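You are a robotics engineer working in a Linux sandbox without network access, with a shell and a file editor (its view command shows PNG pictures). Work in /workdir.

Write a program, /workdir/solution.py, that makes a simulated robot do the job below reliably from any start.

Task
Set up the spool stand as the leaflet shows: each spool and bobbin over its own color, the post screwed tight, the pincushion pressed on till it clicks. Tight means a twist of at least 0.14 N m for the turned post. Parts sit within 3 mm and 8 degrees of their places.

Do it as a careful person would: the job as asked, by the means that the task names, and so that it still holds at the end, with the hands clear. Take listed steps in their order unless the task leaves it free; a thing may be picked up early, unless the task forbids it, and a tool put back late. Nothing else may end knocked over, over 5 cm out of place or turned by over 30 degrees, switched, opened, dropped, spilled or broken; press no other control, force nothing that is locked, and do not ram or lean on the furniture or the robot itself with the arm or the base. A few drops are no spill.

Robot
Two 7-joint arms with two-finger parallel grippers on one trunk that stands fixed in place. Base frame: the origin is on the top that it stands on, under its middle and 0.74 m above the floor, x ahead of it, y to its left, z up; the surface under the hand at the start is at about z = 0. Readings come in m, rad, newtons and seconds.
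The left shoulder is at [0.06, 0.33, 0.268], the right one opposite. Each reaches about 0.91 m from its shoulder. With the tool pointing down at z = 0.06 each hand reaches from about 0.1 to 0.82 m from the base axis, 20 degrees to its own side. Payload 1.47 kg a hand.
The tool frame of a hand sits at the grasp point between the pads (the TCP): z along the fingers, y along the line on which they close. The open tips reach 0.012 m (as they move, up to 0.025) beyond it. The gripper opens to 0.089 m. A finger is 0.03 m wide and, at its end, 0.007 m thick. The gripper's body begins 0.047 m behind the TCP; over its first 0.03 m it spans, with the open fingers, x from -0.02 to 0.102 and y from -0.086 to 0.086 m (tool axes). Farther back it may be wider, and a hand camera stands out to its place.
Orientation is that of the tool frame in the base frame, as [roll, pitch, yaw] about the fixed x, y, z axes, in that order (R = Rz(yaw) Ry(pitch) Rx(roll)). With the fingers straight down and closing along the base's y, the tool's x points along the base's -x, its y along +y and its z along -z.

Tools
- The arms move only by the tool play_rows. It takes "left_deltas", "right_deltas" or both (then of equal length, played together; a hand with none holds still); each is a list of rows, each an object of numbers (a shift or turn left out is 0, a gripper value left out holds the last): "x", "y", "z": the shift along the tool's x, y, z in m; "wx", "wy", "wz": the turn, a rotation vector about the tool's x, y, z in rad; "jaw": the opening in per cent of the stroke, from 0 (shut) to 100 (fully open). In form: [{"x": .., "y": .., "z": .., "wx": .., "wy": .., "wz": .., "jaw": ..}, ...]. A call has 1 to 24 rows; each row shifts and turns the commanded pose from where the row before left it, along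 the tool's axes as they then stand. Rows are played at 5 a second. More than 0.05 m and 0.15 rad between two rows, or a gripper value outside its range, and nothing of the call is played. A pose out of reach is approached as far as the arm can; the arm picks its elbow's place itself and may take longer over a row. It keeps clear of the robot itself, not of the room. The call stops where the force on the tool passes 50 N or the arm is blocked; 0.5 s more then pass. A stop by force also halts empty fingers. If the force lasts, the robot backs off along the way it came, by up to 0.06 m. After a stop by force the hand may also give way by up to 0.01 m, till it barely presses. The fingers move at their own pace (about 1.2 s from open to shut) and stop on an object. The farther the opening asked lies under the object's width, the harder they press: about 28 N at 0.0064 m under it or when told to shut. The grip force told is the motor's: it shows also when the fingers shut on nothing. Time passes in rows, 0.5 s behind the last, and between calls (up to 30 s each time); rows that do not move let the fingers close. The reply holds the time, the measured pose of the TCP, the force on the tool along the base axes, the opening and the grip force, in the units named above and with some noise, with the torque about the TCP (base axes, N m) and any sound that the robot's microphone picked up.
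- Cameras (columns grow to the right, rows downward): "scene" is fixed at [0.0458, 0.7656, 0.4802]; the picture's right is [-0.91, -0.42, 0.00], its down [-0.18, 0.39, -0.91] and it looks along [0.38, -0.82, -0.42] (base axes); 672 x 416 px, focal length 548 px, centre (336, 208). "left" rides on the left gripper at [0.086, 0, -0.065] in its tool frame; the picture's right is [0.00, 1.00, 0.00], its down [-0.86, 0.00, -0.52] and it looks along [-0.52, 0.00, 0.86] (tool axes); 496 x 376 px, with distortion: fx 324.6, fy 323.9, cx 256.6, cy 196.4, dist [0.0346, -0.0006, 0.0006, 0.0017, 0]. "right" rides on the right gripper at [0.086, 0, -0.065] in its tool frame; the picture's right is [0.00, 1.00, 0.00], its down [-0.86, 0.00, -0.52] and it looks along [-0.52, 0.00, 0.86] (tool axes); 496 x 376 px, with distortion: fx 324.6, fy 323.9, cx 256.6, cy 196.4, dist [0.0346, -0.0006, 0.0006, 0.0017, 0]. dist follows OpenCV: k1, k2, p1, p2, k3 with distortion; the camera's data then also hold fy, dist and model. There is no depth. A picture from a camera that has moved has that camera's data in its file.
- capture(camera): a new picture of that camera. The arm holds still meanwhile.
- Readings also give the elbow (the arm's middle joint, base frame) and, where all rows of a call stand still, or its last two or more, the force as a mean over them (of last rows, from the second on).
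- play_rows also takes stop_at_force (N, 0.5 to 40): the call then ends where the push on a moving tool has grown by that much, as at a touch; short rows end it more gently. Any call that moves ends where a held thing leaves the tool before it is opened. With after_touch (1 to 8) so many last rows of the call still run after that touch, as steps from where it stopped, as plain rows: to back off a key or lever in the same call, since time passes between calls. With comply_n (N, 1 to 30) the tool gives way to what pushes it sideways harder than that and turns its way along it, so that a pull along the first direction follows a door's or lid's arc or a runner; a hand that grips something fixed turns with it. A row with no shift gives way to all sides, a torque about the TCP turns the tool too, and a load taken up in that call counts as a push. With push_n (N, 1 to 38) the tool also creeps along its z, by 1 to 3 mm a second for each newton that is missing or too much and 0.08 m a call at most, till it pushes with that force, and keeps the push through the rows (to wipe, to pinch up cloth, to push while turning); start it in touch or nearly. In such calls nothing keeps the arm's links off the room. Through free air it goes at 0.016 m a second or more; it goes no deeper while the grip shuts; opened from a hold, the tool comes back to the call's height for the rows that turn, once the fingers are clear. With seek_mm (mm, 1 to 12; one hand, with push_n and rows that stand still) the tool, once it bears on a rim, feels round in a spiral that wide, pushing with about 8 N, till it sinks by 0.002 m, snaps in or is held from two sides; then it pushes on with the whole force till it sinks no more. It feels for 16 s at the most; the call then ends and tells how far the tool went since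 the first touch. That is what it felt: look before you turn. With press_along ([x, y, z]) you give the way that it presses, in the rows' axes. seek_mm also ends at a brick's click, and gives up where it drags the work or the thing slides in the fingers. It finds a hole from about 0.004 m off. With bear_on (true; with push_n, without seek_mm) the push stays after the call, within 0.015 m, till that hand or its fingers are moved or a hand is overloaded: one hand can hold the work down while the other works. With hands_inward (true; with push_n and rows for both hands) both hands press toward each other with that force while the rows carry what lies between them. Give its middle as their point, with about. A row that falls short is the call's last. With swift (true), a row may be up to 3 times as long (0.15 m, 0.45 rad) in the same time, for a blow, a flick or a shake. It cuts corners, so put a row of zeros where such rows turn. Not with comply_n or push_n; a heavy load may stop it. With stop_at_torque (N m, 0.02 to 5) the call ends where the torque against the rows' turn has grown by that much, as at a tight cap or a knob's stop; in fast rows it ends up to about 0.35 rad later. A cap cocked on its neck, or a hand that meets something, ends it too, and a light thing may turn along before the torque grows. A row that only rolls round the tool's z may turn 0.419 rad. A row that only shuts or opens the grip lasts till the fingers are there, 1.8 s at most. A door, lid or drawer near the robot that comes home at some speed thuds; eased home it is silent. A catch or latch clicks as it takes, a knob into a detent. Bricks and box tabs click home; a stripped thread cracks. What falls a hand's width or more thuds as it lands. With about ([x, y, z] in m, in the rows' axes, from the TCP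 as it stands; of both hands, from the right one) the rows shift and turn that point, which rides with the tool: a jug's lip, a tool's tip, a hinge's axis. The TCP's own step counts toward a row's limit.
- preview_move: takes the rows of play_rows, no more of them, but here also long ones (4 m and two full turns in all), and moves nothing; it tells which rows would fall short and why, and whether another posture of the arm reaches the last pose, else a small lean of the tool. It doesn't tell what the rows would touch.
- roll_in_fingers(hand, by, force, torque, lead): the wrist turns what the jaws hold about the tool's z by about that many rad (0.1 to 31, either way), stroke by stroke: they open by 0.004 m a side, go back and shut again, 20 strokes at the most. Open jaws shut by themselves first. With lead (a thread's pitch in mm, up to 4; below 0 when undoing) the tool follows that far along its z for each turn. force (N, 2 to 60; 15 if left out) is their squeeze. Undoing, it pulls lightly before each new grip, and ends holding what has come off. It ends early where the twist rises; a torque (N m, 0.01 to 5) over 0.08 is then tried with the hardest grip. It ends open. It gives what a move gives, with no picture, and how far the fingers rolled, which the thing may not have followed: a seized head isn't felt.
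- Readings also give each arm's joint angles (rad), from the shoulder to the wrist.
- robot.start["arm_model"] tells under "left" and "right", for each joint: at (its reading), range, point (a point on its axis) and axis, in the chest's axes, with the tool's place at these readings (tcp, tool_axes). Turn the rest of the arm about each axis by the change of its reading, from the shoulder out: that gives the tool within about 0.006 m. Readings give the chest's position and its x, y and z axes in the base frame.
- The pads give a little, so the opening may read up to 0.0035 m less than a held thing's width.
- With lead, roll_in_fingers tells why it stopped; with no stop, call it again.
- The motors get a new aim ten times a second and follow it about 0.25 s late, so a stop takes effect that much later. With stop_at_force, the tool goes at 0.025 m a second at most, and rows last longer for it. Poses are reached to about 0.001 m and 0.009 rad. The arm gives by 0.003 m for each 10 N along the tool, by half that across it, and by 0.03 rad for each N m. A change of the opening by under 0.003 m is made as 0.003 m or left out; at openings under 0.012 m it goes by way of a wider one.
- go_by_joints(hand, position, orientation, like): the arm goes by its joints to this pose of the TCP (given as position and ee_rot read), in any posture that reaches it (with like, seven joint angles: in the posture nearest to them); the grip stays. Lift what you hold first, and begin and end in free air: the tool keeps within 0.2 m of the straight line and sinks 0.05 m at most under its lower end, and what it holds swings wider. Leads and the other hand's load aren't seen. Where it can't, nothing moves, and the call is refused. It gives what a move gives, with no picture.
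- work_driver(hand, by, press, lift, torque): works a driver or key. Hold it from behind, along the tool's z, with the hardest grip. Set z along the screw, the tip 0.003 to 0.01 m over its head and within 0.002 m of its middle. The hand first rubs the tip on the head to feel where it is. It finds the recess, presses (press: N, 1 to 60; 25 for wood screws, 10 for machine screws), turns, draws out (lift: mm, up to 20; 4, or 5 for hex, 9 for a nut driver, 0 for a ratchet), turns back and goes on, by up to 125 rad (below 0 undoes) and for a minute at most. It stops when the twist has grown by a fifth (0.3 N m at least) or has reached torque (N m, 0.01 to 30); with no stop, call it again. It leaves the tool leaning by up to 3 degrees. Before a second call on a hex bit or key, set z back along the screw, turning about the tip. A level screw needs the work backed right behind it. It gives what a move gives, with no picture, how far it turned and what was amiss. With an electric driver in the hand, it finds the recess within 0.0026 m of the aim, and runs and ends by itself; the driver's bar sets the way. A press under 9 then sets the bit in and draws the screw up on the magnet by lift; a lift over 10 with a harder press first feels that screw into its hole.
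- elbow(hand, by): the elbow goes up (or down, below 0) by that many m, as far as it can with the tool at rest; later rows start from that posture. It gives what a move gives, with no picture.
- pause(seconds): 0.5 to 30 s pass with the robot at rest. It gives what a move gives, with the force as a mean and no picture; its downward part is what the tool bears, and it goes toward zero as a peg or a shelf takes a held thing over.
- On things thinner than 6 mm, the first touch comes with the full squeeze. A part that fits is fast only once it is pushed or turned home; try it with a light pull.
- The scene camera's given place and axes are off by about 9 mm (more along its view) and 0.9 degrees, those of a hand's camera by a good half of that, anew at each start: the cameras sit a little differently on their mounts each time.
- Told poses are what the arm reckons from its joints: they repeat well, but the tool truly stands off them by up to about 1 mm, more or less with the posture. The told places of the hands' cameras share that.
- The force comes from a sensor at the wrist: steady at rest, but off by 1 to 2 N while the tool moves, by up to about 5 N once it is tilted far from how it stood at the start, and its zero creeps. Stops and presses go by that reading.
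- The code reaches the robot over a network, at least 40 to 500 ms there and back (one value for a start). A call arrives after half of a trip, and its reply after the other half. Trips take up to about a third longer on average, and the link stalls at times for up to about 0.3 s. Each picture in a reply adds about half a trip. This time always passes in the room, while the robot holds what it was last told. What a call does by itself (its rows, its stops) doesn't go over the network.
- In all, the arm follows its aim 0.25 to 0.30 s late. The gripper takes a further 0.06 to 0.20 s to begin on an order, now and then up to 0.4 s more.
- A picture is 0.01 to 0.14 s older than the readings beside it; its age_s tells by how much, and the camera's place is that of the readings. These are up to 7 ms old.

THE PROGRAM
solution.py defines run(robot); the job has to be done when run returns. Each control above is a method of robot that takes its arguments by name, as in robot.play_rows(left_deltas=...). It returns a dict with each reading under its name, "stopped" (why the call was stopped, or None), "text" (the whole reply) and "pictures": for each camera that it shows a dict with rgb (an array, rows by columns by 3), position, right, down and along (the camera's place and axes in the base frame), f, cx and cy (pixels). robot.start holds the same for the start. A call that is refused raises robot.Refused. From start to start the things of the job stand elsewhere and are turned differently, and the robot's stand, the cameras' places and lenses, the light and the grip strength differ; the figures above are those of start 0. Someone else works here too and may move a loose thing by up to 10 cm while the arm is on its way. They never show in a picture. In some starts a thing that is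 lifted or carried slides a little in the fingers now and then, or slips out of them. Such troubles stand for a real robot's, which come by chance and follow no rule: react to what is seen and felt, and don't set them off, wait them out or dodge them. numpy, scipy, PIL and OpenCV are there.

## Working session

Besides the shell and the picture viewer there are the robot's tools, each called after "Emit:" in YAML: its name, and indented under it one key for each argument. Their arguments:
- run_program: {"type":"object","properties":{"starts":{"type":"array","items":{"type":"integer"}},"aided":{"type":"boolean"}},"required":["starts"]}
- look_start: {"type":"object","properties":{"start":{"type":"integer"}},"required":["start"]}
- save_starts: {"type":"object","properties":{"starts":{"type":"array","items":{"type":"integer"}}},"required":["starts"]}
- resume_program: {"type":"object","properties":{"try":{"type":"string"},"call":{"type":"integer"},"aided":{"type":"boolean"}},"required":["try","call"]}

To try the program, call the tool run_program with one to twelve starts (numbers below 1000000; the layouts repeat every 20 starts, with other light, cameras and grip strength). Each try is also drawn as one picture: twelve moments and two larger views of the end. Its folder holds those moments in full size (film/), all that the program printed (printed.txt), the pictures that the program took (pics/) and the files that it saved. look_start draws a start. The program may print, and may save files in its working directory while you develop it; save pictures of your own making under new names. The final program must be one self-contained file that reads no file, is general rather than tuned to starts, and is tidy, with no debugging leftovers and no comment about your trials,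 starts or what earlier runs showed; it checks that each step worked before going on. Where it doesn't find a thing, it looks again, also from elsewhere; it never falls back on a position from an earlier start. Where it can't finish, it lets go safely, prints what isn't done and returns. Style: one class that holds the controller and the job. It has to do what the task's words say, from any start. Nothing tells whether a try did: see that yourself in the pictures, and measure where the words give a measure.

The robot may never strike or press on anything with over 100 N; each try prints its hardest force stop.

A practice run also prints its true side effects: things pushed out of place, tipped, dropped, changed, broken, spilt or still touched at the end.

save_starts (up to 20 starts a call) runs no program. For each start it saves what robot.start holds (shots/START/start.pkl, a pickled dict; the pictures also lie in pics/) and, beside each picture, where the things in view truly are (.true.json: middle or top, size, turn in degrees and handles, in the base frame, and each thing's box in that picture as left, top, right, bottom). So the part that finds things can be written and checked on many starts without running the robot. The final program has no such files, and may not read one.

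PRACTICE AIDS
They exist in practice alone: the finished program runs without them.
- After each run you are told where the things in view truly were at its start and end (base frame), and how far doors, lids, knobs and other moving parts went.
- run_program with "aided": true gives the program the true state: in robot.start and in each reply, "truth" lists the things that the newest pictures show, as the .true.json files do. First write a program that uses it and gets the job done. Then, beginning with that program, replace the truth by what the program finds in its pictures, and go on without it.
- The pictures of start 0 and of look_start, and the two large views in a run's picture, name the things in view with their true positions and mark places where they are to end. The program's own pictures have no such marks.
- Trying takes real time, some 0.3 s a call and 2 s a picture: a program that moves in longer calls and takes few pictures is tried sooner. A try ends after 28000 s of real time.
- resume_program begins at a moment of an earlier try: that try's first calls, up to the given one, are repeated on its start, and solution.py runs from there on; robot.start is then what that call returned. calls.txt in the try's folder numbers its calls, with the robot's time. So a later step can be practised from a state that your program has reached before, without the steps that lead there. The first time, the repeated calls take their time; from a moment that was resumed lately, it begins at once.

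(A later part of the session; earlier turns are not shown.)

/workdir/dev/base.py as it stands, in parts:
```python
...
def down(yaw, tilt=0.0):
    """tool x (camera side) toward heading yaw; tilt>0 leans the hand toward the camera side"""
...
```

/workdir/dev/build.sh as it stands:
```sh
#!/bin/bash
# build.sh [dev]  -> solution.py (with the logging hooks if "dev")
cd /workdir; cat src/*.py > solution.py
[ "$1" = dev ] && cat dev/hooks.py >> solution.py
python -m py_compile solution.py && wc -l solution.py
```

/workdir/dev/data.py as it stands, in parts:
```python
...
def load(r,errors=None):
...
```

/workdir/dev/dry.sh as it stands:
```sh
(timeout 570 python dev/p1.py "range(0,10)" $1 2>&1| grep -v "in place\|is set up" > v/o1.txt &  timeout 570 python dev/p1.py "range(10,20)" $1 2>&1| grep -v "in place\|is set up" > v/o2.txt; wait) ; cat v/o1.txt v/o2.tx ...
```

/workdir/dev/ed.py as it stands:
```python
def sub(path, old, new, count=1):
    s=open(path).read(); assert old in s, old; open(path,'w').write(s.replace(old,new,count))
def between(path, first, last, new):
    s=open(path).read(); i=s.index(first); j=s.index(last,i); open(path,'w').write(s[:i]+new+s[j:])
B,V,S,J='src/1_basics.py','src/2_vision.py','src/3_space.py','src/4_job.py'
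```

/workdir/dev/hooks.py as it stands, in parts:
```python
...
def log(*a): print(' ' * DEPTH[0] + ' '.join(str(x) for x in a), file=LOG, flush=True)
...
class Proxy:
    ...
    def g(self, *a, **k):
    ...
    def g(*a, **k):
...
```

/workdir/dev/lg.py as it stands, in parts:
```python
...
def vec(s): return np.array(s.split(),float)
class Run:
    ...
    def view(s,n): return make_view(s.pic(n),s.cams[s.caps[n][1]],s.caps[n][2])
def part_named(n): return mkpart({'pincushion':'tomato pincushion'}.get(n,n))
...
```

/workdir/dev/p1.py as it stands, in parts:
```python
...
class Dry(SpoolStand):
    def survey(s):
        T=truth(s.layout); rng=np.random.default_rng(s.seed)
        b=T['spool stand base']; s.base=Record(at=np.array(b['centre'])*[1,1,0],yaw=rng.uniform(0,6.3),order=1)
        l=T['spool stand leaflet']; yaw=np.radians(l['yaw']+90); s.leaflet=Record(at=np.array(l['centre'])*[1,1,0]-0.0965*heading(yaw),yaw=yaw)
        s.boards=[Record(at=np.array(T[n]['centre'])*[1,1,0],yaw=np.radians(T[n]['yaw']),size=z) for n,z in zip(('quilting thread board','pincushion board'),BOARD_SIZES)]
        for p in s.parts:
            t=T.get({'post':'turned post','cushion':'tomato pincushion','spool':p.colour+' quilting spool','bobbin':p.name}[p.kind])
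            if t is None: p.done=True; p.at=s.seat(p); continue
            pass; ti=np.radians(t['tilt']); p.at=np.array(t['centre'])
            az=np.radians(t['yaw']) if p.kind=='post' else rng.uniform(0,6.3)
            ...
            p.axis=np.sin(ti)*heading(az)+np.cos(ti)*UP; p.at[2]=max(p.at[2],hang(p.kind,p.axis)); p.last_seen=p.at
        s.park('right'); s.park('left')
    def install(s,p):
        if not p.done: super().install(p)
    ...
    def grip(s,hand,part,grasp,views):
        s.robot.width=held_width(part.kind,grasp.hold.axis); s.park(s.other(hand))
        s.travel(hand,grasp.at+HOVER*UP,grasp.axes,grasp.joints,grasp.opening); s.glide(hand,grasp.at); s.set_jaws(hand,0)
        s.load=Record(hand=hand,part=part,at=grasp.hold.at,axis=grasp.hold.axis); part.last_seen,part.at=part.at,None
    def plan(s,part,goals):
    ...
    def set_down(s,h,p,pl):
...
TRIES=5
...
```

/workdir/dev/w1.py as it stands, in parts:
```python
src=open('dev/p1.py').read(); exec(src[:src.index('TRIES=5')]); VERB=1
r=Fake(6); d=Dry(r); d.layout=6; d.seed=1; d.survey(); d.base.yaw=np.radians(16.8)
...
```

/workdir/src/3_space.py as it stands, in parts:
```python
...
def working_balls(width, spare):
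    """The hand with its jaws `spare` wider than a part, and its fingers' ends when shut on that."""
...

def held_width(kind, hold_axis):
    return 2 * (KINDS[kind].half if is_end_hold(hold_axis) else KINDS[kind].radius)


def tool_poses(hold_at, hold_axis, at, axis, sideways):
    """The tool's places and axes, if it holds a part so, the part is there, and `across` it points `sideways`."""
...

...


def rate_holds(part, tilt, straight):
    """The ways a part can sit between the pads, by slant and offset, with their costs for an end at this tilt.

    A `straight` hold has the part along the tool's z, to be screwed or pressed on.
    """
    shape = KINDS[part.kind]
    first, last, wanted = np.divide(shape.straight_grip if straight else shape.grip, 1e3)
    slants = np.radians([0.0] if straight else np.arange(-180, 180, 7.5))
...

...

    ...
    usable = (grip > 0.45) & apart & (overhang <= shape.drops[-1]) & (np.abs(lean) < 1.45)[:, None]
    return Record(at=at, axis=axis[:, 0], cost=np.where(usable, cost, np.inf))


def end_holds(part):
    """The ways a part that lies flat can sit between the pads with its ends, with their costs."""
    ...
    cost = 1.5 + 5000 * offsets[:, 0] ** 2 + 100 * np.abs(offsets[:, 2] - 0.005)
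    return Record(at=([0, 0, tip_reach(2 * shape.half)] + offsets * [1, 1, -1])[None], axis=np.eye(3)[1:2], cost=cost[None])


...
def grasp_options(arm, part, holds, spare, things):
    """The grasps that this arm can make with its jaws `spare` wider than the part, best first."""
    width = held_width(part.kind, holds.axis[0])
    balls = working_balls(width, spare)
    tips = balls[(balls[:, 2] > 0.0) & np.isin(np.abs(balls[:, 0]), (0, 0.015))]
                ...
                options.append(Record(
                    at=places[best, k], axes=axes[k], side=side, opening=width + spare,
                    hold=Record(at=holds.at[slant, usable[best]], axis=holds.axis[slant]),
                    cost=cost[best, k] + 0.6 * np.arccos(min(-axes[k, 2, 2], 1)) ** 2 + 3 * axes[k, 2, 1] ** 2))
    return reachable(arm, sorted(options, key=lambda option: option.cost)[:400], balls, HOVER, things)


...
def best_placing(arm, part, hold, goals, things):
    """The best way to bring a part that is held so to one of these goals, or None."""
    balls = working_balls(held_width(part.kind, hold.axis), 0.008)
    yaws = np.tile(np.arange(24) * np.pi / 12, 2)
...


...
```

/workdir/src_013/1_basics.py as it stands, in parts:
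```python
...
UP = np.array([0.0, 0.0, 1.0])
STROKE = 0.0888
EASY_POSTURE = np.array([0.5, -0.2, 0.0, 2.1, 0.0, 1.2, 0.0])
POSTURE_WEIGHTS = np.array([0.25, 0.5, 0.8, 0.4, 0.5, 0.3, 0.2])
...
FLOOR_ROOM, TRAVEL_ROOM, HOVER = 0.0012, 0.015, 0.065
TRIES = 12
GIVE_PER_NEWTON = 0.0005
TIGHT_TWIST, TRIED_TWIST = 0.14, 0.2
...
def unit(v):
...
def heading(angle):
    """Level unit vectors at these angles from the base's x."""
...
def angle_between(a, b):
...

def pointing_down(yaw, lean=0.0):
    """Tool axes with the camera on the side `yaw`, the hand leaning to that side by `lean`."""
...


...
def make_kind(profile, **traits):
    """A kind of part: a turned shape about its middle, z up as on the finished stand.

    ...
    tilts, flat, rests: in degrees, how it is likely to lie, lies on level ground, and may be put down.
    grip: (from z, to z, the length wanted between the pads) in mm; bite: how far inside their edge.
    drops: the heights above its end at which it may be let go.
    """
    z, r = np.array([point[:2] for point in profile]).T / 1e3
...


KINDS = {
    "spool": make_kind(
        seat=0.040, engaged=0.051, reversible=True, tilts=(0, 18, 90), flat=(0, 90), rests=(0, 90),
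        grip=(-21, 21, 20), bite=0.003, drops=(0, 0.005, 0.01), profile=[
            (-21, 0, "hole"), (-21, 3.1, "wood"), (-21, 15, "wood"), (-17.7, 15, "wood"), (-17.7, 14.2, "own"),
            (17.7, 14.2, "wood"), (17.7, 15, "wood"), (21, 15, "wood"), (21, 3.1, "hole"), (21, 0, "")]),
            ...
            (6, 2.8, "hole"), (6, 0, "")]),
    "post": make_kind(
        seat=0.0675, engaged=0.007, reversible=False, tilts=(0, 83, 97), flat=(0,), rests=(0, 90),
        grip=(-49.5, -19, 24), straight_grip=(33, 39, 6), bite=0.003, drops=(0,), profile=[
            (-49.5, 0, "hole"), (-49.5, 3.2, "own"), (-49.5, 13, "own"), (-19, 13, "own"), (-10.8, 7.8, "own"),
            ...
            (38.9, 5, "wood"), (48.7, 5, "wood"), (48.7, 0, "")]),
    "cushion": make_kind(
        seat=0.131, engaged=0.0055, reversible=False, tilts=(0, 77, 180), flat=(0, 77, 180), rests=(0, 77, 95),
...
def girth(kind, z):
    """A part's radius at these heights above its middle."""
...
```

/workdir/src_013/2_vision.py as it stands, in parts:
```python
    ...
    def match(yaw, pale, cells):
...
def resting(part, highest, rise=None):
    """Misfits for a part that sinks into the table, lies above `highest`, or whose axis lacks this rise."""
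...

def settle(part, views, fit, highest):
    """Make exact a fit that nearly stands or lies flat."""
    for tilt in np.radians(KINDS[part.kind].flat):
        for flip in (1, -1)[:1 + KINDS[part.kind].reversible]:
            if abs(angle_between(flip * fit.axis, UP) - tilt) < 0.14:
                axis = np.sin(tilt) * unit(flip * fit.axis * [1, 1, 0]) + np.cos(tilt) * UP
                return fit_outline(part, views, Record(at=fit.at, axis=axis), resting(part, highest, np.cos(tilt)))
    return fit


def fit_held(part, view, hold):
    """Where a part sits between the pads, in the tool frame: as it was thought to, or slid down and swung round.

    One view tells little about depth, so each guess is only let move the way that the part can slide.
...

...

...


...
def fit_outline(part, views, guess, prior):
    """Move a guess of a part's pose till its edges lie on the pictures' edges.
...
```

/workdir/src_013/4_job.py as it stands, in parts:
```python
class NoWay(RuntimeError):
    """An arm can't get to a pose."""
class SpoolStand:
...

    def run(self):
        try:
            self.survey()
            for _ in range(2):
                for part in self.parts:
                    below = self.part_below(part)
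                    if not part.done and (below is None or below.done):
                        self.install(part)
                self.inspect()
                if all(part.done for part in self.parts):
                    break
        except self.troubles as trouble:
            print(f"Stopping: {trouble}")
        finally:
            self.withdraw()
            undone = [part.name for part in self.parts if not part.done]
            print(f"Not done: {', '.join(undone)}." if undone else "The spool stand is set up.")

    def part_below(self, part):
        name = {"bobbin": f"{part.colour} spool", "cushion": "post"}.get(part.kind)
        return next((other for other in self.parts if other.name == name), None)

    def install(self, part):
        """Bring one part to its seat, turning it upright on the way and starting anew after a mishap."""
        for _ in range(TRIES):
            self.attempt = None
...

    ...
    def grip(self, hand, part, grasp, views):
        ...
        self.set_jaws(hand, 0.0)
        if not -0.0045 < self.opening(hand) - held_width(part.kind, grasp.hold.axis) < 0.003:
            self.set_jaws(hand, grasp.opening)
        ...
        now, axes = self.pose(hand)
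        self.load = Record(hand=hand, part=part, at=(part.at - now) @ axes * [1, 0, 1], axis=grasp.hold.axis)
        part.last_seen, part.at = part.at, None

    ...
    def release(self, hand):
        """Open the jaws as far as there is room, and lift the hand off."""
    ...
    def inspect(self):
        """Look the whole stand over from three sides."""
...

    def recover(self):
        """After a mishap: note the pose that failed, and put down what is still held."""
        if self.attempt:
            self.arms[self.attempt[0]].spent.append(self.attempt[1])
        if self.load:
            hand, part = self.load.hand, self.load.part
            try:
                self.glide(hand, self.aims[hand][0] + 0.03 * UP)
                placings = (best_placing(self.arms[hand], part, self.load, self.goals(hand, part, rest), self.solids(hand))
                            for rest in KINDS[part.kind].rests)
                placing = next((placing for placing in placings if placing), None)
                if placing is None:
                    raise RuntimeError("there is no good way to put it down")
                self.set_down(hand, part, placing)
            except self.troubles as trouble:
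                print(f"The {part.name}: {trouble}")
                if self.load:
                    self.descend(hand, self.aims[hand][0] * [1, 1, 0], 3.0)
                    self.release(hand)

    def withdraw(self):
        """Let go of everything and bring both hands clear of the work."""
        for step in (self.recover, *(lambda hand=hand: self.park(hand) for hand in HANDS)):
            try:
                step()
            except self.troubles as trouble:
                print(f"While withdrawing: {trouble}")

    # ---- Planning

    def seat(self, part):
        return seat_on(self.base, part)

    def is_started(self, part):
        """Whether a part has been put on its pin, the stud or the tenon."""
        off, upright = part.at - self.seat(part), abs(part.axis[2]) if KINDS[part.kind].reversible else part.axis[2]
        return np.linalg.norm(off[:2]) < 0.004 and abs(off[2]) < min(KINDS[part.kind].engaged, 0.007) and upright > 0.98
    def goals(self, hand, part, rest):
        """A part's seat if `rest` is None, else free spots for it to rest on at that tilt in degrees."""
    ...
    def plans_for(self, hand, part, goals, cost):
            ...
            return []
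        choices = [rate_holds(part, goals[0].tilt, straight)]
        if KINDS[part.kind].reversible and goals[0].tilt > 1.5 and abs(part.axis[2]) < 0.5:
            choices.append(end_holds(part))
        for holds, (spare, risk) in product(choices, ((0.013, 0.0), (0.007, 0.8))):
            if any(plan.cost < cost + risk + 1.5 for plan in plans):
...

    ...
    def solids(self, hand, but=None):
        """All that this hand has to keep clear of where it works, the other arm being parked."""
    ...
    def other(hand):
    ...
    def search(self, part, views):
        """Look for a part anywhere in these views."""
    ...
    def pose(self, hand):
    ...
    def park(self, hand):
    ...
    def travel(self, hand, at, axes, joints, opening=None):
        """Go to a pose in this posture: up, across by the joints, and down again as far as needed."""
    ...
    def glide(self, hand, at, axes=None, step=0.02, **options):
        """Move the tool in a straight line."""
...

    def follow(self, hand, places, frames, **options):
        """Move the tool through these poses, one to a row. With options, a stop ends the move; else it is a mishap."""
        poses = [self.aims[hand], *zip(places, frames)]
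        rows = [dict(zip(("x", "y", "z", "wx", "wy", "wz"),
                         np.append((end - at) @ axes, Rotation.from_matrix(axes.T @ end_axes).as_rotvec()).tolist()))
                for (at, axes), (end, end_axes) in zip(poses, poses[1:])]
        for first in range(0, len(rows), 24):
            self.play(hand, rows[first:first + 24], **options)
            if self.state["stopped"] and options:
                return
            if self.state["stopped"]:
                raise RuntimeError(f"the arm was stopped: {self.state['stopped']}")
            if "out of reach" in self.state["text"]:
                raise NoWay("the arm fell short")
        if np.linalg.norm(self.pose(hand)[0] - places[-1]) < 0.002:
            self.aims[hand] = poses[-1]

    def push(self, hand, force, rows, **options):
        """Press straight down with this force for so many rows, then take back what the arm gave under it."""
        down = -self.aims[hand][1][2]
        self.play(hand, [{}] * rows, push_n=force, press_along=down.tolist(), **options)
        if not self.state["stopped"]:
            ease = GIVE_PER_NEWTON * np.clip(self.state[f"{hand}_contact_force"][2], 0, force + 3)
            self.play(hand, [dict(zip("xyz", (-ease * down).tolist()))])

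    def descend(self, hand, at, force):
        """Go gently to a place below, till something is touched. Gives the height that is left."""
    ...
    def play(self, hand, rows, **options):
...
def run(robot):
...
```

View /workdir/v/a.png

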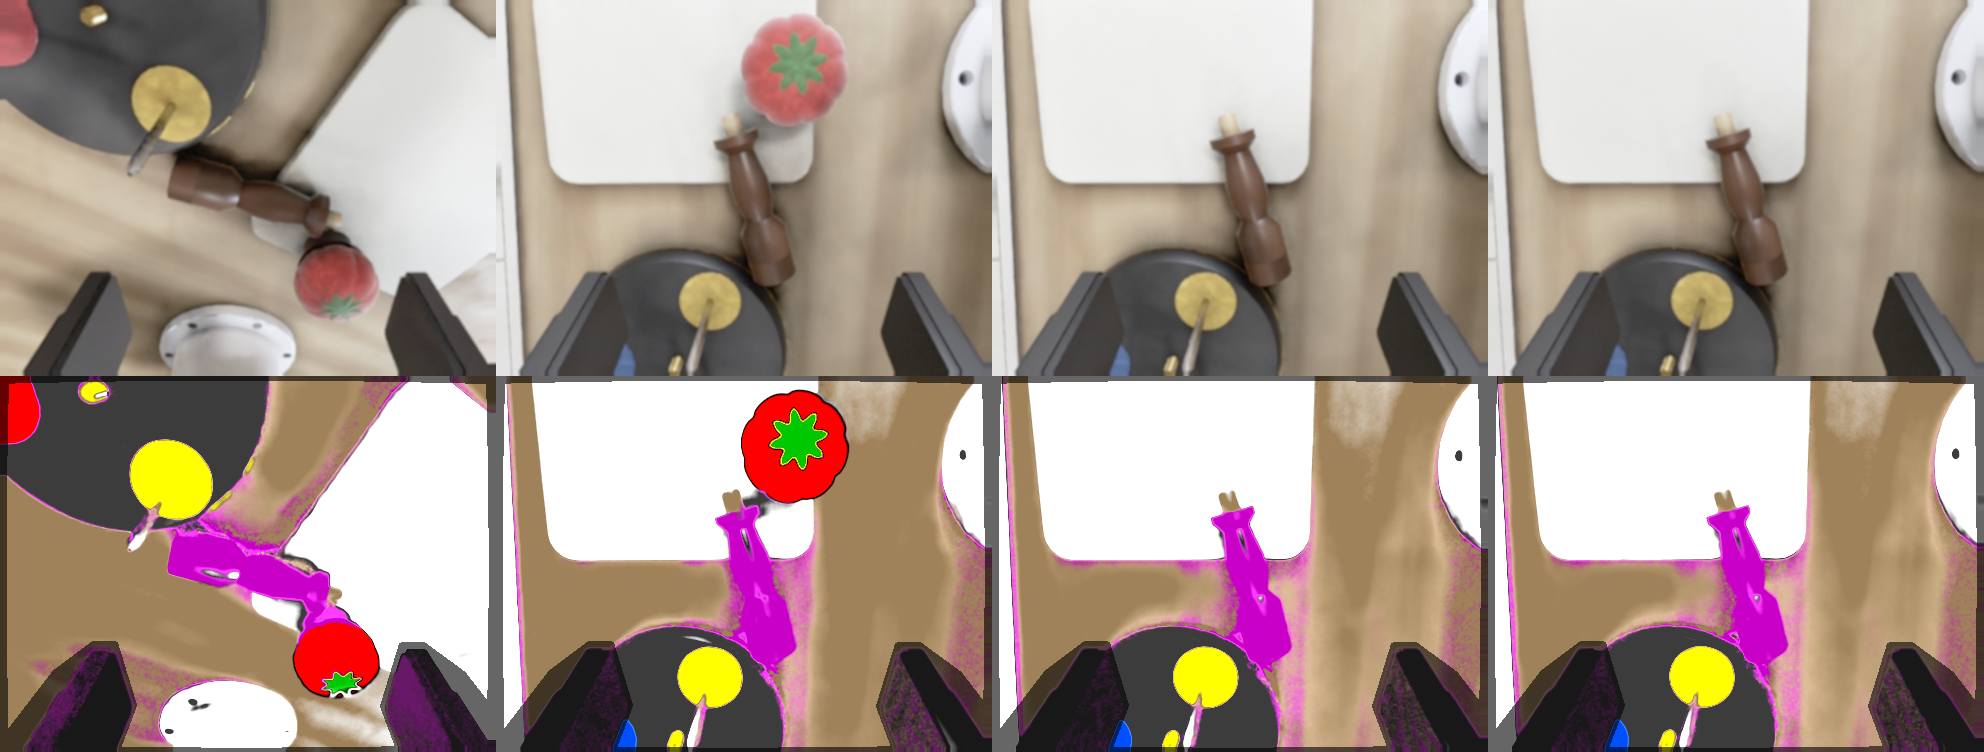

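```bash
cd /workdir && grep -n -B22 -A14 "^ *#189 " runs/013_start63/log.txt | cut -c1-260; sed -n 186,191p runs/013_start63/calls.txt | cut -c1-300; grep -n -B3 -A3 "slipped" runs/013_start53/log.txt | cut -c1-260;  grep -h "left the tool\|leaves\|left the" runs/01[123]*/log.txt | cut -c1-220
```

```text
362-  > check_base
363-   fit_base [300.3 -63.5   0. ] seen 0.00 matched 0.00
364-   fit_base [300.3 -63.5   0. ] seen 0.00 matched 0.00
365-   base True [300.3 -63.5   0.8] -38.07 [-0.7 -1.5]
366-  measure_part [342.3 277.5   9.8] [0.02 0.47 0.88] merit 0.87 share 0.99 seen [1. 1.] matched [0.75 0.76]
367-  red bobbin at [342.3 277.5   9.8] tilt 28 az 87 | ERR [ 0.3 -0.5 -0.2] true tilt 30 (#178)
368- > plan red bobbin
369-  left cost 1.1+0.5 lean 28-> 0 open 33 hold [12.   0.  20.5] [ 0.  0. -1.] drop 0 seat
370- > grip left red bobbin
371-  #179 t499 play l 1  p[355.9 291.1 107.8] w32.8 F[ 0.5  0.1 -0.1] q[ 0.13 -0.35 -0.03  2.77  0.06  0.78  0.83]   
372-  #180 t500 go_b l   p[342.4 277.1 123.3] w32.8 F[0.6 0.1 0.1] q[-0.04 -0.4  -0.1   2.79  0.58  0.92  1.  ]   
373-  #181 t501 play l 2  p[342.4 276.4  98.7] w32.8 F[0.6 0.1 0.4] q[-0.01 -0.32 -0.1   2.81  0.63  0.84  0.94]   
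374-  #182 capture left
375-  fit_outline [342.2 278.    9.2] [0.02 0.41 0.91] merit 0.77 share 0.96 seen [1. 1. 1.] matched [0.65 0.73 0.46]
376-  #183 t502 play l 1  p[341.7 275.9  87.8] w32.8 F[ 0.6 -0.1  0.2] q[-0.   -0.32 -0.05  2.84  0.61  0.76  1.  ]   
377-  #184 t508 play l 24 {'stop_at_force': 4.0} p[342.8 275.2  40.6] w32.8 F[0.8 0.2 0.4] q[ 0.06 -0.13 -0.06  2.84  0.79  0.6   0.82]   
378-  #185 t510 play l 4 {'stop_at_force': 4.0} p[342.4 275.3  33.1] w32.8 F[0.8 0.2 0.9] q[ 0.06 -0.09 -0.06  2.83  0.83  0.58  0.78]   
379-  #186 t511 play l 1  p[342.3 275.4  33.5] w20.2 F[0.4 0.  2. ] q[ 0.06 -0.1  -0.06  2.83  0.82  0.58  0.79]   
380-  held [12.3 -0.  21.1] [ 0.  0. -1.] red bobbin at [342.5 278.    9.2] tilt 24 az 88 | ERR [ 0.5  0.  -0.8] true tilt 30 (#182)
381- #187 t513 play l 4  p[341.5 275.6  97.7] w20.2 F[ 0.7 -0.1 -0.3] q[-0.01 -0.36 -0.04  2.83  0.58  0.79  1.02]   
382- > mount left red bobbin
383-  #188 t514 play l 2  p[341.9 275.  122.3] w20.2 F[ 0.5  0.  -0.1] q[-0.04 -0.43 -0.04  2.81  0.53  0.88  1.09]   
384:  #189 t515 go_b l   p[376.4 170.7 149.6] w0.0 F[ -4.3 -14.9   1.5] q[ 0.31 -0.17  0.02  2.46  0.3   1.02  0.86] stopped (left hand): the held thing left the tool; the commanded pose is now the measured one  POSTURE OFF
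385-  !! mount RuntimeError('it has slipped out of the fingers')
386- > recover
387- #190 t518 play l 1  p[379.7 184.7 147.2] w88.9 F[0.7 0.  0.1] q[ 0.29 -0.18  0.    2.47  0.28  1.01  0.87]   
388- #191 t519 go_b l   p[468.5 195.8 225.1] w88.9 F[0.4 0.  0.1] q[ 0.3  -0.11  0.01  2.17  0.02  1.11  0.56]   
389- #192 capture left
390- ** red bobbin moved [0.342, 0.278, 0.01] (#182) -> [0.421, 0.0, 0.01] tilt 90
391- #193 t522 go_b l   p[401.   78.7 224.5] w88.9 F[0.5 0.  0.1] q[ 0.51 -0.13  0.13  2.19 -0.    1.1  -0.67]   
392- #194 capture left
393- > search red bobbin
394-  search_part [422.1  -0.2  10.1] [ 0.39 -0.92  0.  ] merit 0.84 share 0.95 seen [1.   0.41] matched [0.8  0.68]
395-  red bobbin at [422.1  -0.2  10.1] tilt 90 az -67 | ERR [ 1.1 -0.2  0.1] true tilt 90 (#194)
396- > measure red bobbin
397-  #195 t524 go_b l   p[431.3 -17.3 107.2] w88.9 F[ 0.5 -0.2  0. ] q[ 0.71  0.33  0.05  1.97 -0.04  0.92 -0.26]   
398-  #196 capture left
186 511.1 s play_rows
187 512.6 s play_rows
188 513.8 s play_rows
189 515.3 s go_by_joints
190 517.7 s play_rows
191 519.0 s go_by_joints
427- #200 t508 play r 4  p[255.8 173.8 101.2] w20.1 F[ 0.2 -0.8 -0.5] q[ 1.22  0.35  0.01  1.98 -0.18  0.75  1.24]   
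428- > mount right red bobbin
429-  #201 t510 go_b r   p[328.3  85.8 131.6] w0.0 F[ 2.2 -0.7  0.6] q[ 0.93  0.13  0.08  2.22 -0.07  0.66  0.25] stopped (right hand): the held thing left the tool; the commanded pose is now the measured one  POSTURE OFF
430:  !! mount RuntimeError('it has slipped out of the fingers')
431- > recover
432- #202 t512 play r 1  p[326.4  87.2 131. ] w88.7 F[-0.1 -0.6 -0.2] q[ 0.93  0.13  0.08  2.22 -0.06  0.66  0.25]   
433- #203 t514 go_b r   p[ 479.2 -237.3  257.8] w88.7 F[-0.1 -0.6 -0.3] q[ 0.26 -0.2  -0.01  2.19 -0.06  1.09  0.14]   
  #80 t181 play r 1  p[ 289.3 -109.   154.4] w0.0 F[ 0.2 -0.2  0.5] q[ 0.73 -0.42  0.03  2.67  0.02  0.89  0.23] stopped in row 1 (right hand): the held thing left the tool; the commanded pose is now the measured one  
  #384 t836 go_b l   p[364.5 -43.7 134.9] w0.0 F[-4.5 -2.8 -0.6] q[ 0.8   0.17  0.09  2.12 -0.03  0.87  0.19] stopped (left hand): the held thing left the tool; the commanded pose is now the measured one  POSTURE OFF
  #205 t618 play l 2  p[138.5  -0.2 120. ] w0.0 F[-0.4 -0.2 -0.3] q[ 1.12 -0.21  0.09  2.6   0.36  0.86  1.04] stopped in row 2 (left hand): the held thing left the tool; the commanded pose is now the measured one  
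  #79 t180 play r 3  p[ 258.7 -118.5  201.8] w0.0 F[ 0.2 -0.2  0.1] q[ 0.8  -0.61  0.01  2.66  0.    1.09 -0.24] stopped in row 1 (right hand): the held thing left the tool; the commanded pose is now the measured one  
  #201 t510 go_b r   p[328.3  85.8 131.6] w0.0 F[ 2.2 -0.7  0.6] q[ 0.93  0.13  0.08  2.22 -0.07  0.66  0.25] stopped (right hand): the held thing left the tool; the commanded pose is now the measured one  POSTURE OFF
  #189 t515 go_b l   p[376.4 170.7 149.6] w0.0 F[ -4.3 -14.9   1.5] q[ 0.31 -0.17  0.02  2.46  0.3   1.02  0.86] stopped (left hand): the held thing left the tool; the commanded pose is now the measured one  POSTURE OFF
```

```bash
cd /workdir && cat > dev/g1.py <<'EOF'
import re,glob,numpy as np
R=[]
for r in sorted(glob.glob('runs/013_*')):
    T={int(l.split()[0]):float(l.split()[1]) for l in open(r+'/calls.txt') if l[0].isdigit()}
    last={}; 
    for l in open(r+'/log.txt'):
        m=re.search(r'#(\d+) t\d+ (\w+) (\w) .*p\[([^\]]*)\] w.* q\[([^\]]*)\]',l)
        if m:
            n=int(m.group(1)); h=m.group(3); p=np.array(m.group(4).split(),float); q=np.array(m.group(5).split(),float)
            if m.group(2)=='go_b' and h in last and last[h][0]==n-1 and n in T: R.append((np.linalg.norm(p-last[h][1]),np.abs(q-last[h][2]).max(),T[n]-T[n-1]))
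            last[h]=n,p,q
R=np.array(R)
for a,b in ((0,.15),(.15,.3),(.3,.5),(.5,.8),(.8,1.2),(1.2,2),(2,5)):
    k=(R[:,1]>a)&(R[:,1]<=b)
    if k.any(): print(a,b,k.sum(),np.round(np.median(R[k],axis=0),2),np.round(R[k,2].min(),2), 'max speed',np.round((R[k,0]/R[k,2]).max()))
EOF
python dev/g1.py; grep -h -A6 "slipped" runs/01[123]*/log.txt | grep "\*\*" | cut -c1-200
```

```text
0 0.15 6 [24.1   0.12  1.  ] 0.9 max speed 60.0
0.15 0.3 21 [27.19  0.23  1.1 ] 0.0 max speed inf
0.3 0.5 56 [154.84   0.43   1.4 ] 0.0 max speed inf
0.5 0.8 123 [287.69   0.67   1.7 ] 0.0 max speed inf
0.8 1.2 101 [282.46   0.94   2.  ] 0.0 max speed inf
1.2 2 91 [44.11  1.4   2.4 ] 0.0 max speed inf
2 5 53 [45.58  3.02  4.2 ] 0.0 max speed inf
 ** blue bobbin moved [0.36, 0.243, 0.006] (#377) -> [0.393, 0.023, 0.006] tilt 0
 ** red bobbin moved [0.145, 0.0, 0.006] (#199) -> [0.134, -0.011, 0.006] tilt 0
 ** turned post moved [0.344, -0.419, 0.05] (#71) -> [0.225, -0.065, 0.029] tilt 95
 ** red bobbin moved [0.342, 0.278, 0.01] (#182) -> [0.421, 0.0, 0.01] tilt 90/workdir/dev/g1.py:15: RuntimeWarning: divide by zero encountered in divide
  if k.any(): print(a,b,k.sum(),np.round(np.median(R[k],axis=0),2),np.round(R[k,2].min(),2), 'max speed',np.round((R[k,0]/R[k,2]).max()))
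```

```bash
cd /workdir && cat > /tmp/e2.py <<'EOF'
exec(open('dev/ed.py').read())
# --- order of steps
sub(B,'TRIES = 12\n','ROUNDS, TRIES = 3, 4\n')
between(J,'    def run(self):','    def install(self, part):','''    def run(self):
        try:
            self.survey()
            for _ in range(2):
                for kind in KINDS:
                    self.complete([part for part in self.parts if part.kind == kind])
                self.inspect()
                if all(part.done for part in self.parts):
                    break
        except self.troubles as trouble:
            print(f"Stopping: {trouble}")
        finally:
            self.withdraw()
            undone = [part.name for part in self.parts if not part.done]
            print(f"Not done: {', '.join(undone)}." if undone else "The spool stand is set up.")

    def complete(self, parts):
        """Do one step of the leaflet. A part that gives trouble is tried again after the others of its step."""
        for part in parts * ROUNDS:
            if not part.done:
                self.install(part)
        if not all(part.done for part in parts):
            raise RuntimeError("a step couldn't be finished")

''')
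s=open(B).read(); i=s.index('    "post": make_kind('); j=s.index('    "cushion": make_kind('); post=s[i:j]
s=s[:i]+s[j:]; s=s.replace('KINDS = {\n','# In the order of the leaflet\'s steps.\nKINDS = {\n'+post); open(B,'w').write(s)

# --- grips with their own widths; the belly of the post
sub(B,'grip=(-49.5, -19, 24), straight_grip=(33, 39, 6),','grip=(-49.5, -19, 24), straight_grip=(33, 39, 6), middle_grip=(0, 14, 12),\n       ')
sub(B,'''    grip: (from z, to z, the length wanted between the pads) in mm; bite: how far inside their edge.
''','''    grip: (from z, to z, the length wanted between the pads) in mm; bite: how far inside their edge.
    straight_grip: the like for screwing or pressing it on; middle_grip: for moving it while it lies.
''')
between(S,'def held_width(','def tool_poses(','')
sub(S,'''def rate_holds(part, tilt, straight):
    """The ways a part can sit between the pads, by slant and offset, with their costs for an end at this tilt.
''','''def rate_holds(part, stretch, tilt, straight=False):
    """The ways a stretch of a part can sit between the pads, by slant and offset, with costs for an end at this tilt.
''')
sub(S,'np.divide(shape.straight_grip if straight else shape.grip, 1e3)','np.divide(stretch, 1e3)')
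sub(S,'''    return Record(at=at, axis=axis[:, 0], cost=np.where(usable, cost, np.inf))''',
'''    return Record(at=at, axis=axis[:, 0], cost=np.where(usable, cost, np.inf),
                  width=2 * girth(part.kind, np.linspace(first, last, 30)).max())''')
sub(S,'''axis=np.eye(3)[1:2], cost=cost[None])''','''axis=np.eye(3)[1:2], cost=cost[None],
                  width=2 * shape.half)''')
sub(S,'''    width = held_width(part.kind, holds.axis[0])
    balls = working_balls(width, spare)''','''    balls = working_balls(holds.width, spare)''')
sub(S,'opening=width + spare,','opening=holds.width + spare,')
sub(S,'axis=holds.axis[slant]),\n','axis=holds.axis[slant], width=holds.width),\n')
sub(S,'held_width(part.kind, hold.axis)','hold.width')
sub(J,'held_width(part.kind, grasp.hold.axis)','grasp.hold.width')
sub(J,'''        choices = [rate_holds(part, goals[0].tilt, straight)]
        if KINDS[part.kind].reversible and goals[0].tilt > 1.5 and abs(part.axis[2]) < 0.5:
            choices.append(end_holds(part))
''','''        shape, tilt = KINDS[part.kind], goals[0].tilt
        choices = [rate_holds(part, shape.straight_grip if straight else shape.grip, tilt, straight)]
        if tilt > 1.5 and abs(part.axis[2]) < 0.5 and part.kind != "cushion":
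            choices.append(end_holds(part) if shape.reversible else rate_holds(part, shape.middle_grip, tilt))
''')
sub(J,'''        self.load = Record(hand=hand, part=part, at=(part.at - now) @ axes * [1, 0, 1], axis=grasp.hold.axis)
''','''        self.load = Record(hand=hand, part=part, at=(part.at - now) @ axes * [1, 0, 1], axis=grasp.hold.axis,
                           width=grasp.hold.width, taken=Record(at=now, axes=axes, joints=grasp.joints))
''')

# --- recovery
between(J,'    def recover(self):','    def withdraw(self):','''    def recover(self):
        """After a mishap: note the pose that failed, and put down what is still held."""
        if self.attempt:
            self.arms[self.attempt[0]].spent.append(self.attempt[1])
        for put_down in (self.put_aside, self.put_back, self.put_aside, self.put_below):
            try:
                if self.load:
                    put_down(self.load.hand, self.load.part)
            except self.troubles as trouble:
                print(f"While putting it down: {trouble}")
        if self.load:
            raise RuntimeError(f"the {self.load.part.name} can't be put down")

    def put_aside(self, hand, part):
        """Put the held part down on a free spot."""
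        with suppress(NoWay):
            self.glide(hand, self.aims[hand][0] + 0.03 * UP)
        for rest in KINDS[part.kind].rests:
            placing = best_placing(self.arms[hand], part, self.load, self.goals(hand, part, rest), self.solids(hand))
            if placing:
                return self.set_down(hand, part, placing)

    def put_back(self, hand, part):
        """Put the held part down where it was taken from."""
        taken = self.load.taken
        self.travel(hand, taken.at + HOVER * UP, taken.axes, taken.joints)
        if self.descend(hand, taken.at - 0.002 * UP, 2.5) < 0.015:
            self.release(hand)

    def put_below(self, hand, part):
        """Lower the held part where it is, and let go only if it has touched down."""
        self.descend(hand, self.aims[hand][0] * [1, 1, 0], 3.0)
        if self.state["stopped"]:
            self.release(hand)

''')

# --- follow with a way back
between(J,'    def follow(self, hand, places, frames, **options):','    def push(','''    def follow(self, hand, places, frames, **options):
        """Move the tool through these poses, one to a row. With options, a stop ends the move; else it is a mishap."""
        poses = [self.aims[hand], *zip(places, frames)]
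        for first in range(0, len(places), MOST_ROWS):
            stretch = poses[first:first + MOST_ROWS + 1]
            self.play(hand, rows_through(stretch), **options)
            if self.state["stopped"] and options:
                return
            if self.state["stopped"]:
                raise RuntimeError(f"the arm was stopped: {self.state['stopped']}")
            if "out of reach" in self.state["text"] or pose_gap(self.pose(hand), stretch[-1]) > 0.012:
                self.retrace(hand, poses[:first + len(stretch)])
                raise NoWay("the arm fell short")
        if np.linalg.norm(self.pose(hand)[0] - places[-1]) < 0.002:
            self.aims[hand] = poses[-1]

    def retrace(self, hand, poses):
        """Go back to the first of these poses, from the one that the tool got to."""
        reached = np.argmin([pose_gap(self.pose(hand), pose) for pose in poses])
        back = [self.pose(hand), *poses[reached::-1]]
        for first in range(0, len(back) - 1, MOST_ROWS):
            self.play(hand, rows_through(back[first:first + MOST_ROWS + 1]))
            if self.state["stopped"]:
                return

''')
sub(B,'STROKE = 0.0888\n','STROKE, MOST_ROWS = 0.0888, 24\n')
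sub(B,'def pointing_down(','''def pose_gap(one, other):
    """How far apart two poses are, a turn counting as the shift that it gives to the fingers."""
    return np.linalg.norm(one[0] - other[0]) + 0.03 * np.linalg.norm(one[1] - other[1])


def rows_through(poses):
    """The rows for play_rows that lead the tool from each of these poses to the next."""
    return [dict(zip(("x", "y", "z", "wx", "wy", "wz"),
                     np.append((end - at) @ axes, Rotation.from_matrix(axes.T @ end_axes).as_rotvec()).tolist()))
            for (at, axes), (end, end_axes) in zip(poses, poses[1:])]


def pointing_down(''')

# --- settle
between(V,'def settle(part, views, fit, highest):','def fit_held(','''def settle(part, views, fit, highest):
    """Make exact a fit that nearly stands or lies flat, or that leans a little and isn't the better for it."""
    for tilt, flip in product(np.radians(KINDS[part.kind].flat), (1, -1)[:1 + KINDS[part.kind].reversible]):
        lean = abs(angle_between(flip * fit.axis, UP) - tilt)
        if lean < 0.3:
            axis = np.sin(tilt) * unit(flip * fit.axis * [1, 1, 0]) + np.cos(tilt) * UP
            exact = fit_outline(part, views, Record(at=fit.at, axis=axis), resting(part, highest, np.cos(tilt)))
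            if lean < 0.14 or exact.merit > fit.merit - 0.05:
                return exact
    return fit


''')
sub('dev/p1.py','held_width(part.kind,grasp.hold.axis)','grasp.hold.width')
sub('dev/p1.py','at=grasp.hold.at,axis=grasp.hold.axis)','at=grasp.hold.at,axis=grasp.hold.axis,width=grasp.hold.width,taken=grasp)')
sub('dev/p1.py','TRIES=5','ROUNDS,TRIES=1,5')
EOF
python /tmp/e2.py && bash dev/build.sh dev && grep -n "held_width" src/*.py dev/*.py | head; grep -h "true tilt" runs/01[123]*/log.txt | grep -v held | sed 's/.*tilt \([0-9]*\) az.*true tilt \([0-9]*\).*/\1 \2/' | sort -n | uniq -c | awk '{printf "%s:%s/%s  ",$1,$2,$3}'
```

```text
2032 solution.py
338:0/0  1:0/176  4:0/180  1:1/180  1:9/0  1:10/38  1:11/0  2:18/17  1:19/33  1:19/36  1:26/30  2:27/30  1:27/33  1:28/30  1:28/32  3:29/32  1:29/35  1:30/30  2:30/32  1:30/33  1:31/33  1:31/34  1:31/36  3:32/36  2:33/35  1:34/32  2:34/35  1:34/36  1:35/36  1:35/38  1:36/0  3:36/36  2:36/39  1:37/36  1:37/38  1:39/40  2:39/41  1:40/40  1:48/0  1:50/38  3:57/0  1:60/36  2:62/0  1:69/0  1:77/74  2:77/75  5:77/76  4:77/77  1:79/0  1:80/90  1:81/90  1:82/0  1:82/90  6:84/84  2:84/85  7:85/85  1:86/0  1:86/85  1:88/90  1:88/91  3:89/90  68:90/90  14:91/90  4:91/91  1:92/0  4:92/90  1:92/91  2:94/109  6:94/94  1:95/94  2:96/95  1:97/94  2:98/98  10:99/98  1:100/109  1:109/0  4:109/109  1:110/0  1:110/109  1:179/180  20:180/180  
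```

```bash
cd /workdir && cat > dev/t5.py <<'EOF'
# merit of the exact (flat) fit against the free fit, in logged close measurements
exec(open('dev/lg.py').read())
old=settle
for r in sorted(glob.glob('runs/01[123]_*')):
    if not os.path.exists(r+'/log.txt'): continue
    R=None; L=open(r+'/log.txt').read().split('\n')
    for i,l in enumerate(L):
        m=re.match(r' *([a-z ]+) at \[([^\]]*)\] tilt (\d+) az (-?\d+) \| ERR \[([^\]]*)\] true tilt (\d+)',l)
        if m and 'measure_part' in L[i-1]:
            t,tt=int(m.group(3)),int(m.group(6)); p=part_named(m.group(1)); flat=KINDS[p.kind].flat
            if min(abs(t-f) for f in flat)<1 and min(abs(tt-f) for f in flat)<4: continue
            if p.kind=='post' or min(abs(t-f) for f in flat)>30: continue
            R=R or Run(r); j=max(k for k in range(i) if '> measure' in L[k]); ns=[int(x) for x in re.findall(r'#(\d+) capture','\n'.join(L[j:i]))]
            V=[R.view(n) for n in ns]; a,az=np.radians([t,int(m.group(4))]); g=Record(at=vec(m.group(2))/1e3,axis=np.sin(a)*heading(az)+np.cos(a)*UP)
            if KINDS[p.kind].reversible: g=max((fit_outline(p,V,Record(at=g.at,axis=g.axis*[s,s,1]),resting(p,0.008)) for s in (1,-1)),key=lambda f:f.merit)
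            f=fit_outline(p,V,g,resting(p,0.008)); ti=np.radians(min(flat,key=lambda x:abs(x-t))); ax=f.axis*np.sign(f.axis[2]) if KINDS[p.kind].reversible else f.axis
            e=fit_outline(p,V,Record(at=f.at,axis=np.sin(ti)*unit(ax*[1,1,0])+np.cos(ti)*UP),resting(p,0.008,np.cos(ti)))
            print(r[5:],p.name,'fit',t,'true',tt,'free %.2f exact %.2f'%(f.merit,e.merit))
EOF
python dev/t5.py
```

```text
011_start0 red spool fit 0 true 176 free 0.30 exact 0.29
011_start0 tomato pincushion fit 9 true 0 free 0.17 exact 0.11
011_start21 red spool fit 1 true 180 free 0.72 exact 0.71
011_start24 tomato pincushion fit 179 true 180 free 0.70 exact 0.65
012_start40 blue spool fit 0 true 180 free 0.22 exact 0.16
012_start43 red bobbin fit 30 true 30 free 0.91 exact 0.43
012_start43 yellow bobbin fit 30 true 32 free 0.89 exact 0.45
012_start48 yellow bobbin fit 0 true 180 free 1.03 exact 1.02
012_start50 yellow bobbin fit 0 true 180 free 0.98 exact 0.94
012_start51 blue bobbin fit 0 true 180 free 0.97 exact 0.95
013_start53 yellow spool fit 18 true 17 free 0.66 exact 0.16
013_start57 tomato pincushion fit 11 true 0 free 0.54 exact 0.47
013_start63 red bobbin fit 28 true 30 free 0.86 exact 0.49
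013_start63 yellow bobbin fit 30 true 32 free 0.94 exact 0.46
013_start66 red bobbin fit 30 true 33 free 0.97 exact 0.46
```

```bash
cd /workdir && python - <<'EOF'
exec(open('dev/ed.py').read())
sub(V,'exact.merit > fit.merit - 0.05','exact.merit > 0.8 * fit.merit')
sub(V,"or that leans a little and isn't the better for it.","or that leans a little and is hardly the better for it.")
EOF
bash dev/build.sh dev; time bash dev/dry.sh 5
```

```text
2032 solution.py
== layout 0
   blue bobbin   tilt  35 l cost 2.5+0.6 lean 10->45 open 33 hold [12. 22.] drop 0 seat 16s
== layout 1
   red spool     tilt  90 l cost 3.3+1.0 lean 30->60 open 43 hold [ 3. 19.] drop 0 seat 15s
   blue bobbin   tilt  90 l cost 1.5+0.7 lean 30->22 open 33 hold [-6. 22.] drop 3 rest [0.36 0.24 0.01] 38 11s
== layout 2
== layout 3
== layout 4
   pincushion    tilt 180 r cost 1.5+0.2 lean 52->32 open 64 hold [-1. 10.] drop 0 rest [ 0.37 -0.34  0.03] 95 7s
   pincushion    tilt  95 r cost 1.7+0.1 lean 50->45 open 64 hold [ 4. 16.] drop 0 rest [ 0.37 -0.32  0.02] 0 1s
== layout 5
   pincushion    tilt 180 r cost 1.5+0.4 lean 60->25 open 64 hold [ 2. 10.] drop 0 rest [ 0.34 -0.42  0.03] 95 6s
   pincushion    tilt  95 r cost 1.6+0.1 lean 65->30 open 64 hold [ 3. 17.] drop 0 rest [ 0.36 -0.41  0.02] 0 2s
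== layout 6
   post          tilt  90 r cost 0.3+0.2 lean  0-> 0 open 39 hold [-34.  22.] drop 0 rest [ 0.36 -0.4   0.01] 90 5s
   blue bobbin   tilt  90 l cost 1.2+0.1 lean 15->37 open 33 hold [ 3. 22.] drop 0 rest [0.36 0.12 0.02] 38 13s
== layout 7
   blue bobbin   tilt  38 l cost 3.4+0.5 lean 21->45 open 33 hold [12. 23.] drop 0 seat 18s
== layout 10
   yellow bobbin tilt  90 l cost 2.4+0.1 lean 52-> 0 open 33 hold [-12.  17.] drop 0 rest [0.31 0.16 0.02] 38 7s
   blue bobbin   tilt  40 l cost 1.6+0.2 lean 10-> 8 open 33 hold [-0. 22.] drop 0 rest [0.32 0.13 0.02] 38 17s
   pincushion    tilt  77 r cost 1.2+0.0 lean 47->30 open 64 hold [ 3. 17.] drop 0 rest [ 0.32 -0.17  0.03] 0 2s
== layout 11
   blue spool    tilt   0 r cost 0.3+2.5 lean 15->15 open 43 hold [-0. 22.] drop 0 seat 12s
   blue bobbin   tilt  90 l cost 2.4+0.3 lean 15->52 open 27 hold [-9. 22.] drop 0 rest [ 0.26 -0.02  0.02] 38 10s
   pincushion    tilt   0 r cost 0.3+0.1 lean 15->15 open 64 hold [ 2. 18.] drop 0 rest [ 0.32 -0.38  0.03] 0 4s
== layout 12
   blue spool    tilt  90 l cost 2.7+0.4 lean 45->45 open 43 hold [-0. 22.] drop 0 seat 14s
   red bobbin    tilt  39 l cost 1.3+0.0 lean 21->22 open 33 hold [ 9. 20.] drop 0 rest [0.34 0.23 0.02] 38 18s
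== layout 13
   pincushion    tilt  76 r cost 4.8+0.6 lean 29->75 open 58 hold [-6. 16.] drop 0 rest [ 0.33 -0.2   0.03] 0 2s
== layout 14
   post          tilt  90 r cost 4.6+0.4 lean 38->52 open 33 hold [27.  2.] drop 0 rest [ 0.34 -0.42  0.05] 0 2s
== layout 15
   post          tilt  98 r cost 0.4+0.2 lean 15->23 open 39 hold [-32.  32.] drop 0 rest [ 0.34 -0.24  0.02] 90 3s
   pincushion    tilt  75 r cost 1.2+0.0 lean 45->30 open 64 hold [ 3. 17.] drop 0 rest [ 0.22 -0.07  0.02] 0 2s
== layout 16
   post          tilt  94 r cost 4.9+0.1 lean 64->30 open 39 hold [-23.  -8.] drop 0 rest [ 0.34 -0.41  0.05] 0 2s
== layout 17
   post          tilt  84 r cost 4.4+0.6 lean 28->60 open 39 hold [30.  6.] drop 0 rest [ 0.31 -0.3   0.06] 0 2s
   pincushion    tilt   0 r cost 0.8+0.0 lean 23->23 open 64 hold [ 2. 17.] drop 0 rest [ 0.21 -0.02  0.03] 0 3s
== layout 18
   blue bobbin   tilt  41 l cost 1.7+0.0 lean 19->22 open 33 hold [12. 20.] drop 0 rest [0.32 0.18 0.02] 38 18s
   pincushion    tilt 180 r cost 1.5+0.2 lean 60->25 open 64 hold [ 2. 10.] drop 0 rest [ 0.36 -0.28  0.03] 95 7s
   pincushion    tilt  95 r cost 1.6+0.0 lean 65->30 open 64 hold [ 3. 17.] drop 0 rest [ 0.36 -0.26  0.02] 0 1s
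real	9m30.024s
user	18m17.399s
sys	0m19.816s
```

```bash
cd /workdir && python - <<'EOF'
exec(open('dev/ed.py').read())
sub('dev/p1.py',"        s.park('right'); s.park('left')\n","        exec(os.environ.get('TWEAK',''))\n        s.park('right'); s.park('left')\n")
EOF
(TWEAK="s.base.at=np.array([0.2834,-0.1581,0]); s.base.yaw=np.radians(122); s.parts[0].at=np.array([0.2356,-0.2611,0.0185])" timeout 500 python dev/p1.py "[17]" 1 v > v/o1.txt 2>&1 & timeout 500 python dev/p1.py "[8,9,19]" 5 > v/o2.txt 2>&1; wait); cat v/o1.txt; grep -v "in place" v/o2.txt; grep "\*\*" runs/013_start57/log.txt | head -3
```

```text
== layout 17
   post          tilt  84 r cost 4.9+0.6 lean 22->68 open 39 hold [29. 10.] drop 0 rest [ 0.31 -0.3   0.06] 0 1s
   post          tilt   0 r cost 0.1+0.1 lean  0-> 0 open 39 hold [ 0. 47.] drop 0 seat 0s
The post is in place.
   red spool     tilt   0 l cost 0.1+0.2 lean  8-> 8 open 43 hold [-0. 22.] drop 0 seat 5s
The red spool is in place.
   yellow spool  tilt   0 l cost 0.1+0.6 lean  8-> 8 open 43 hold [-0. 22.] drop 0 seat 6s
The yellow spool is in place.
   blue spool    tilt   0 l cost 0.1+0.4 lean  0-> 0 open 43 hold [-0. 22.] drop 0 seat 4s
The blue spool is in place.
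   red bobbin    tilt   0 l cost 1.2+0.4 lean  0-> 0 open 33 hold [-3. 22.] drop 0 seat 4s
The red bobbin is in place.
   yellow bobbin tilt   0 l cost 1.2+0.9 lean  0-> 0 open 33 hold [-0. 22.] drop 0 seat 3s
The yellow bobbin is in place.
   pincushion    tilt   0 r cost 0.8+0.0 lean 23->23 open 64 hold [ 2. 17.] drop 0 rest [ 0.21 -0.02  0.03] 0 3s
   pincushion    tilt   0 l cost 0.1+0.1 lean  0-> 0 open 64 hold [ 0. 15.] drop 0 seat 0s
The pincushion is in place.
The spool stand is set up.
   calls 158 time 35
== layout 8
The post: the arm fell short
   yellow bobbin tilt  90 l cost 1.1+0.1 lean 45-> 7 open 33 hold [-9. 20.] drop 0 rest [0.27 0.11 0.02] 38 11s
   pincushion    tilt  77 r cost 2.0+0.6 lean 17->60 open 64 hold [-2. 16.] drop 0 rest [0.26 0.05 0.03] 0 4s
The spool stand is set up.
   calls 202 time 53
== layout 9
   red bobbin    tilt  90 l cost 1.1+0.1 lean 15->37 open 33 hold [ 3. 22.] drop 0 rest [0.32 0.06 0.02] 38 15s
   pincushion    tilt   0 r cost 0.5+0.0 lean 23->23 open 64 hold [ 2. 17.] drop 0 rest [ 0.33 -0.25  0.03] 0 3s
The spool stand is set up.
   calls 193 time 54
== layout 19
   yellow bobbin tilt  90 l cost 1.4+0.1 lean 15->37 open 33 hold [ 3. 22.] drop 0 rest [0.27 0.1  0.02] 38 9s
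   pincushion    tilt   0 r cost 0.8+0.0 lean 23->23 open 64 hold [ 2. 17.] drop 0 rest [ 0.32 -0.22  0.03] 0 3s
The spool stand is set up.
   calls 191 time 48
  ** tomato pincushion moved [0.212, -0.025, 0.083] (#65) -> [0.213, -0.032, 0.032] tilt 0
  ** blue quilting spool moved [0.223, 0.036, 0.029] (#94) -> [0.225, 0.03, 0.029] tilt 0
  ** turned post moved [0.211, 0.083, 0.108] (#94) -> [0.212, 0.083, 0.058] tilt 0
```

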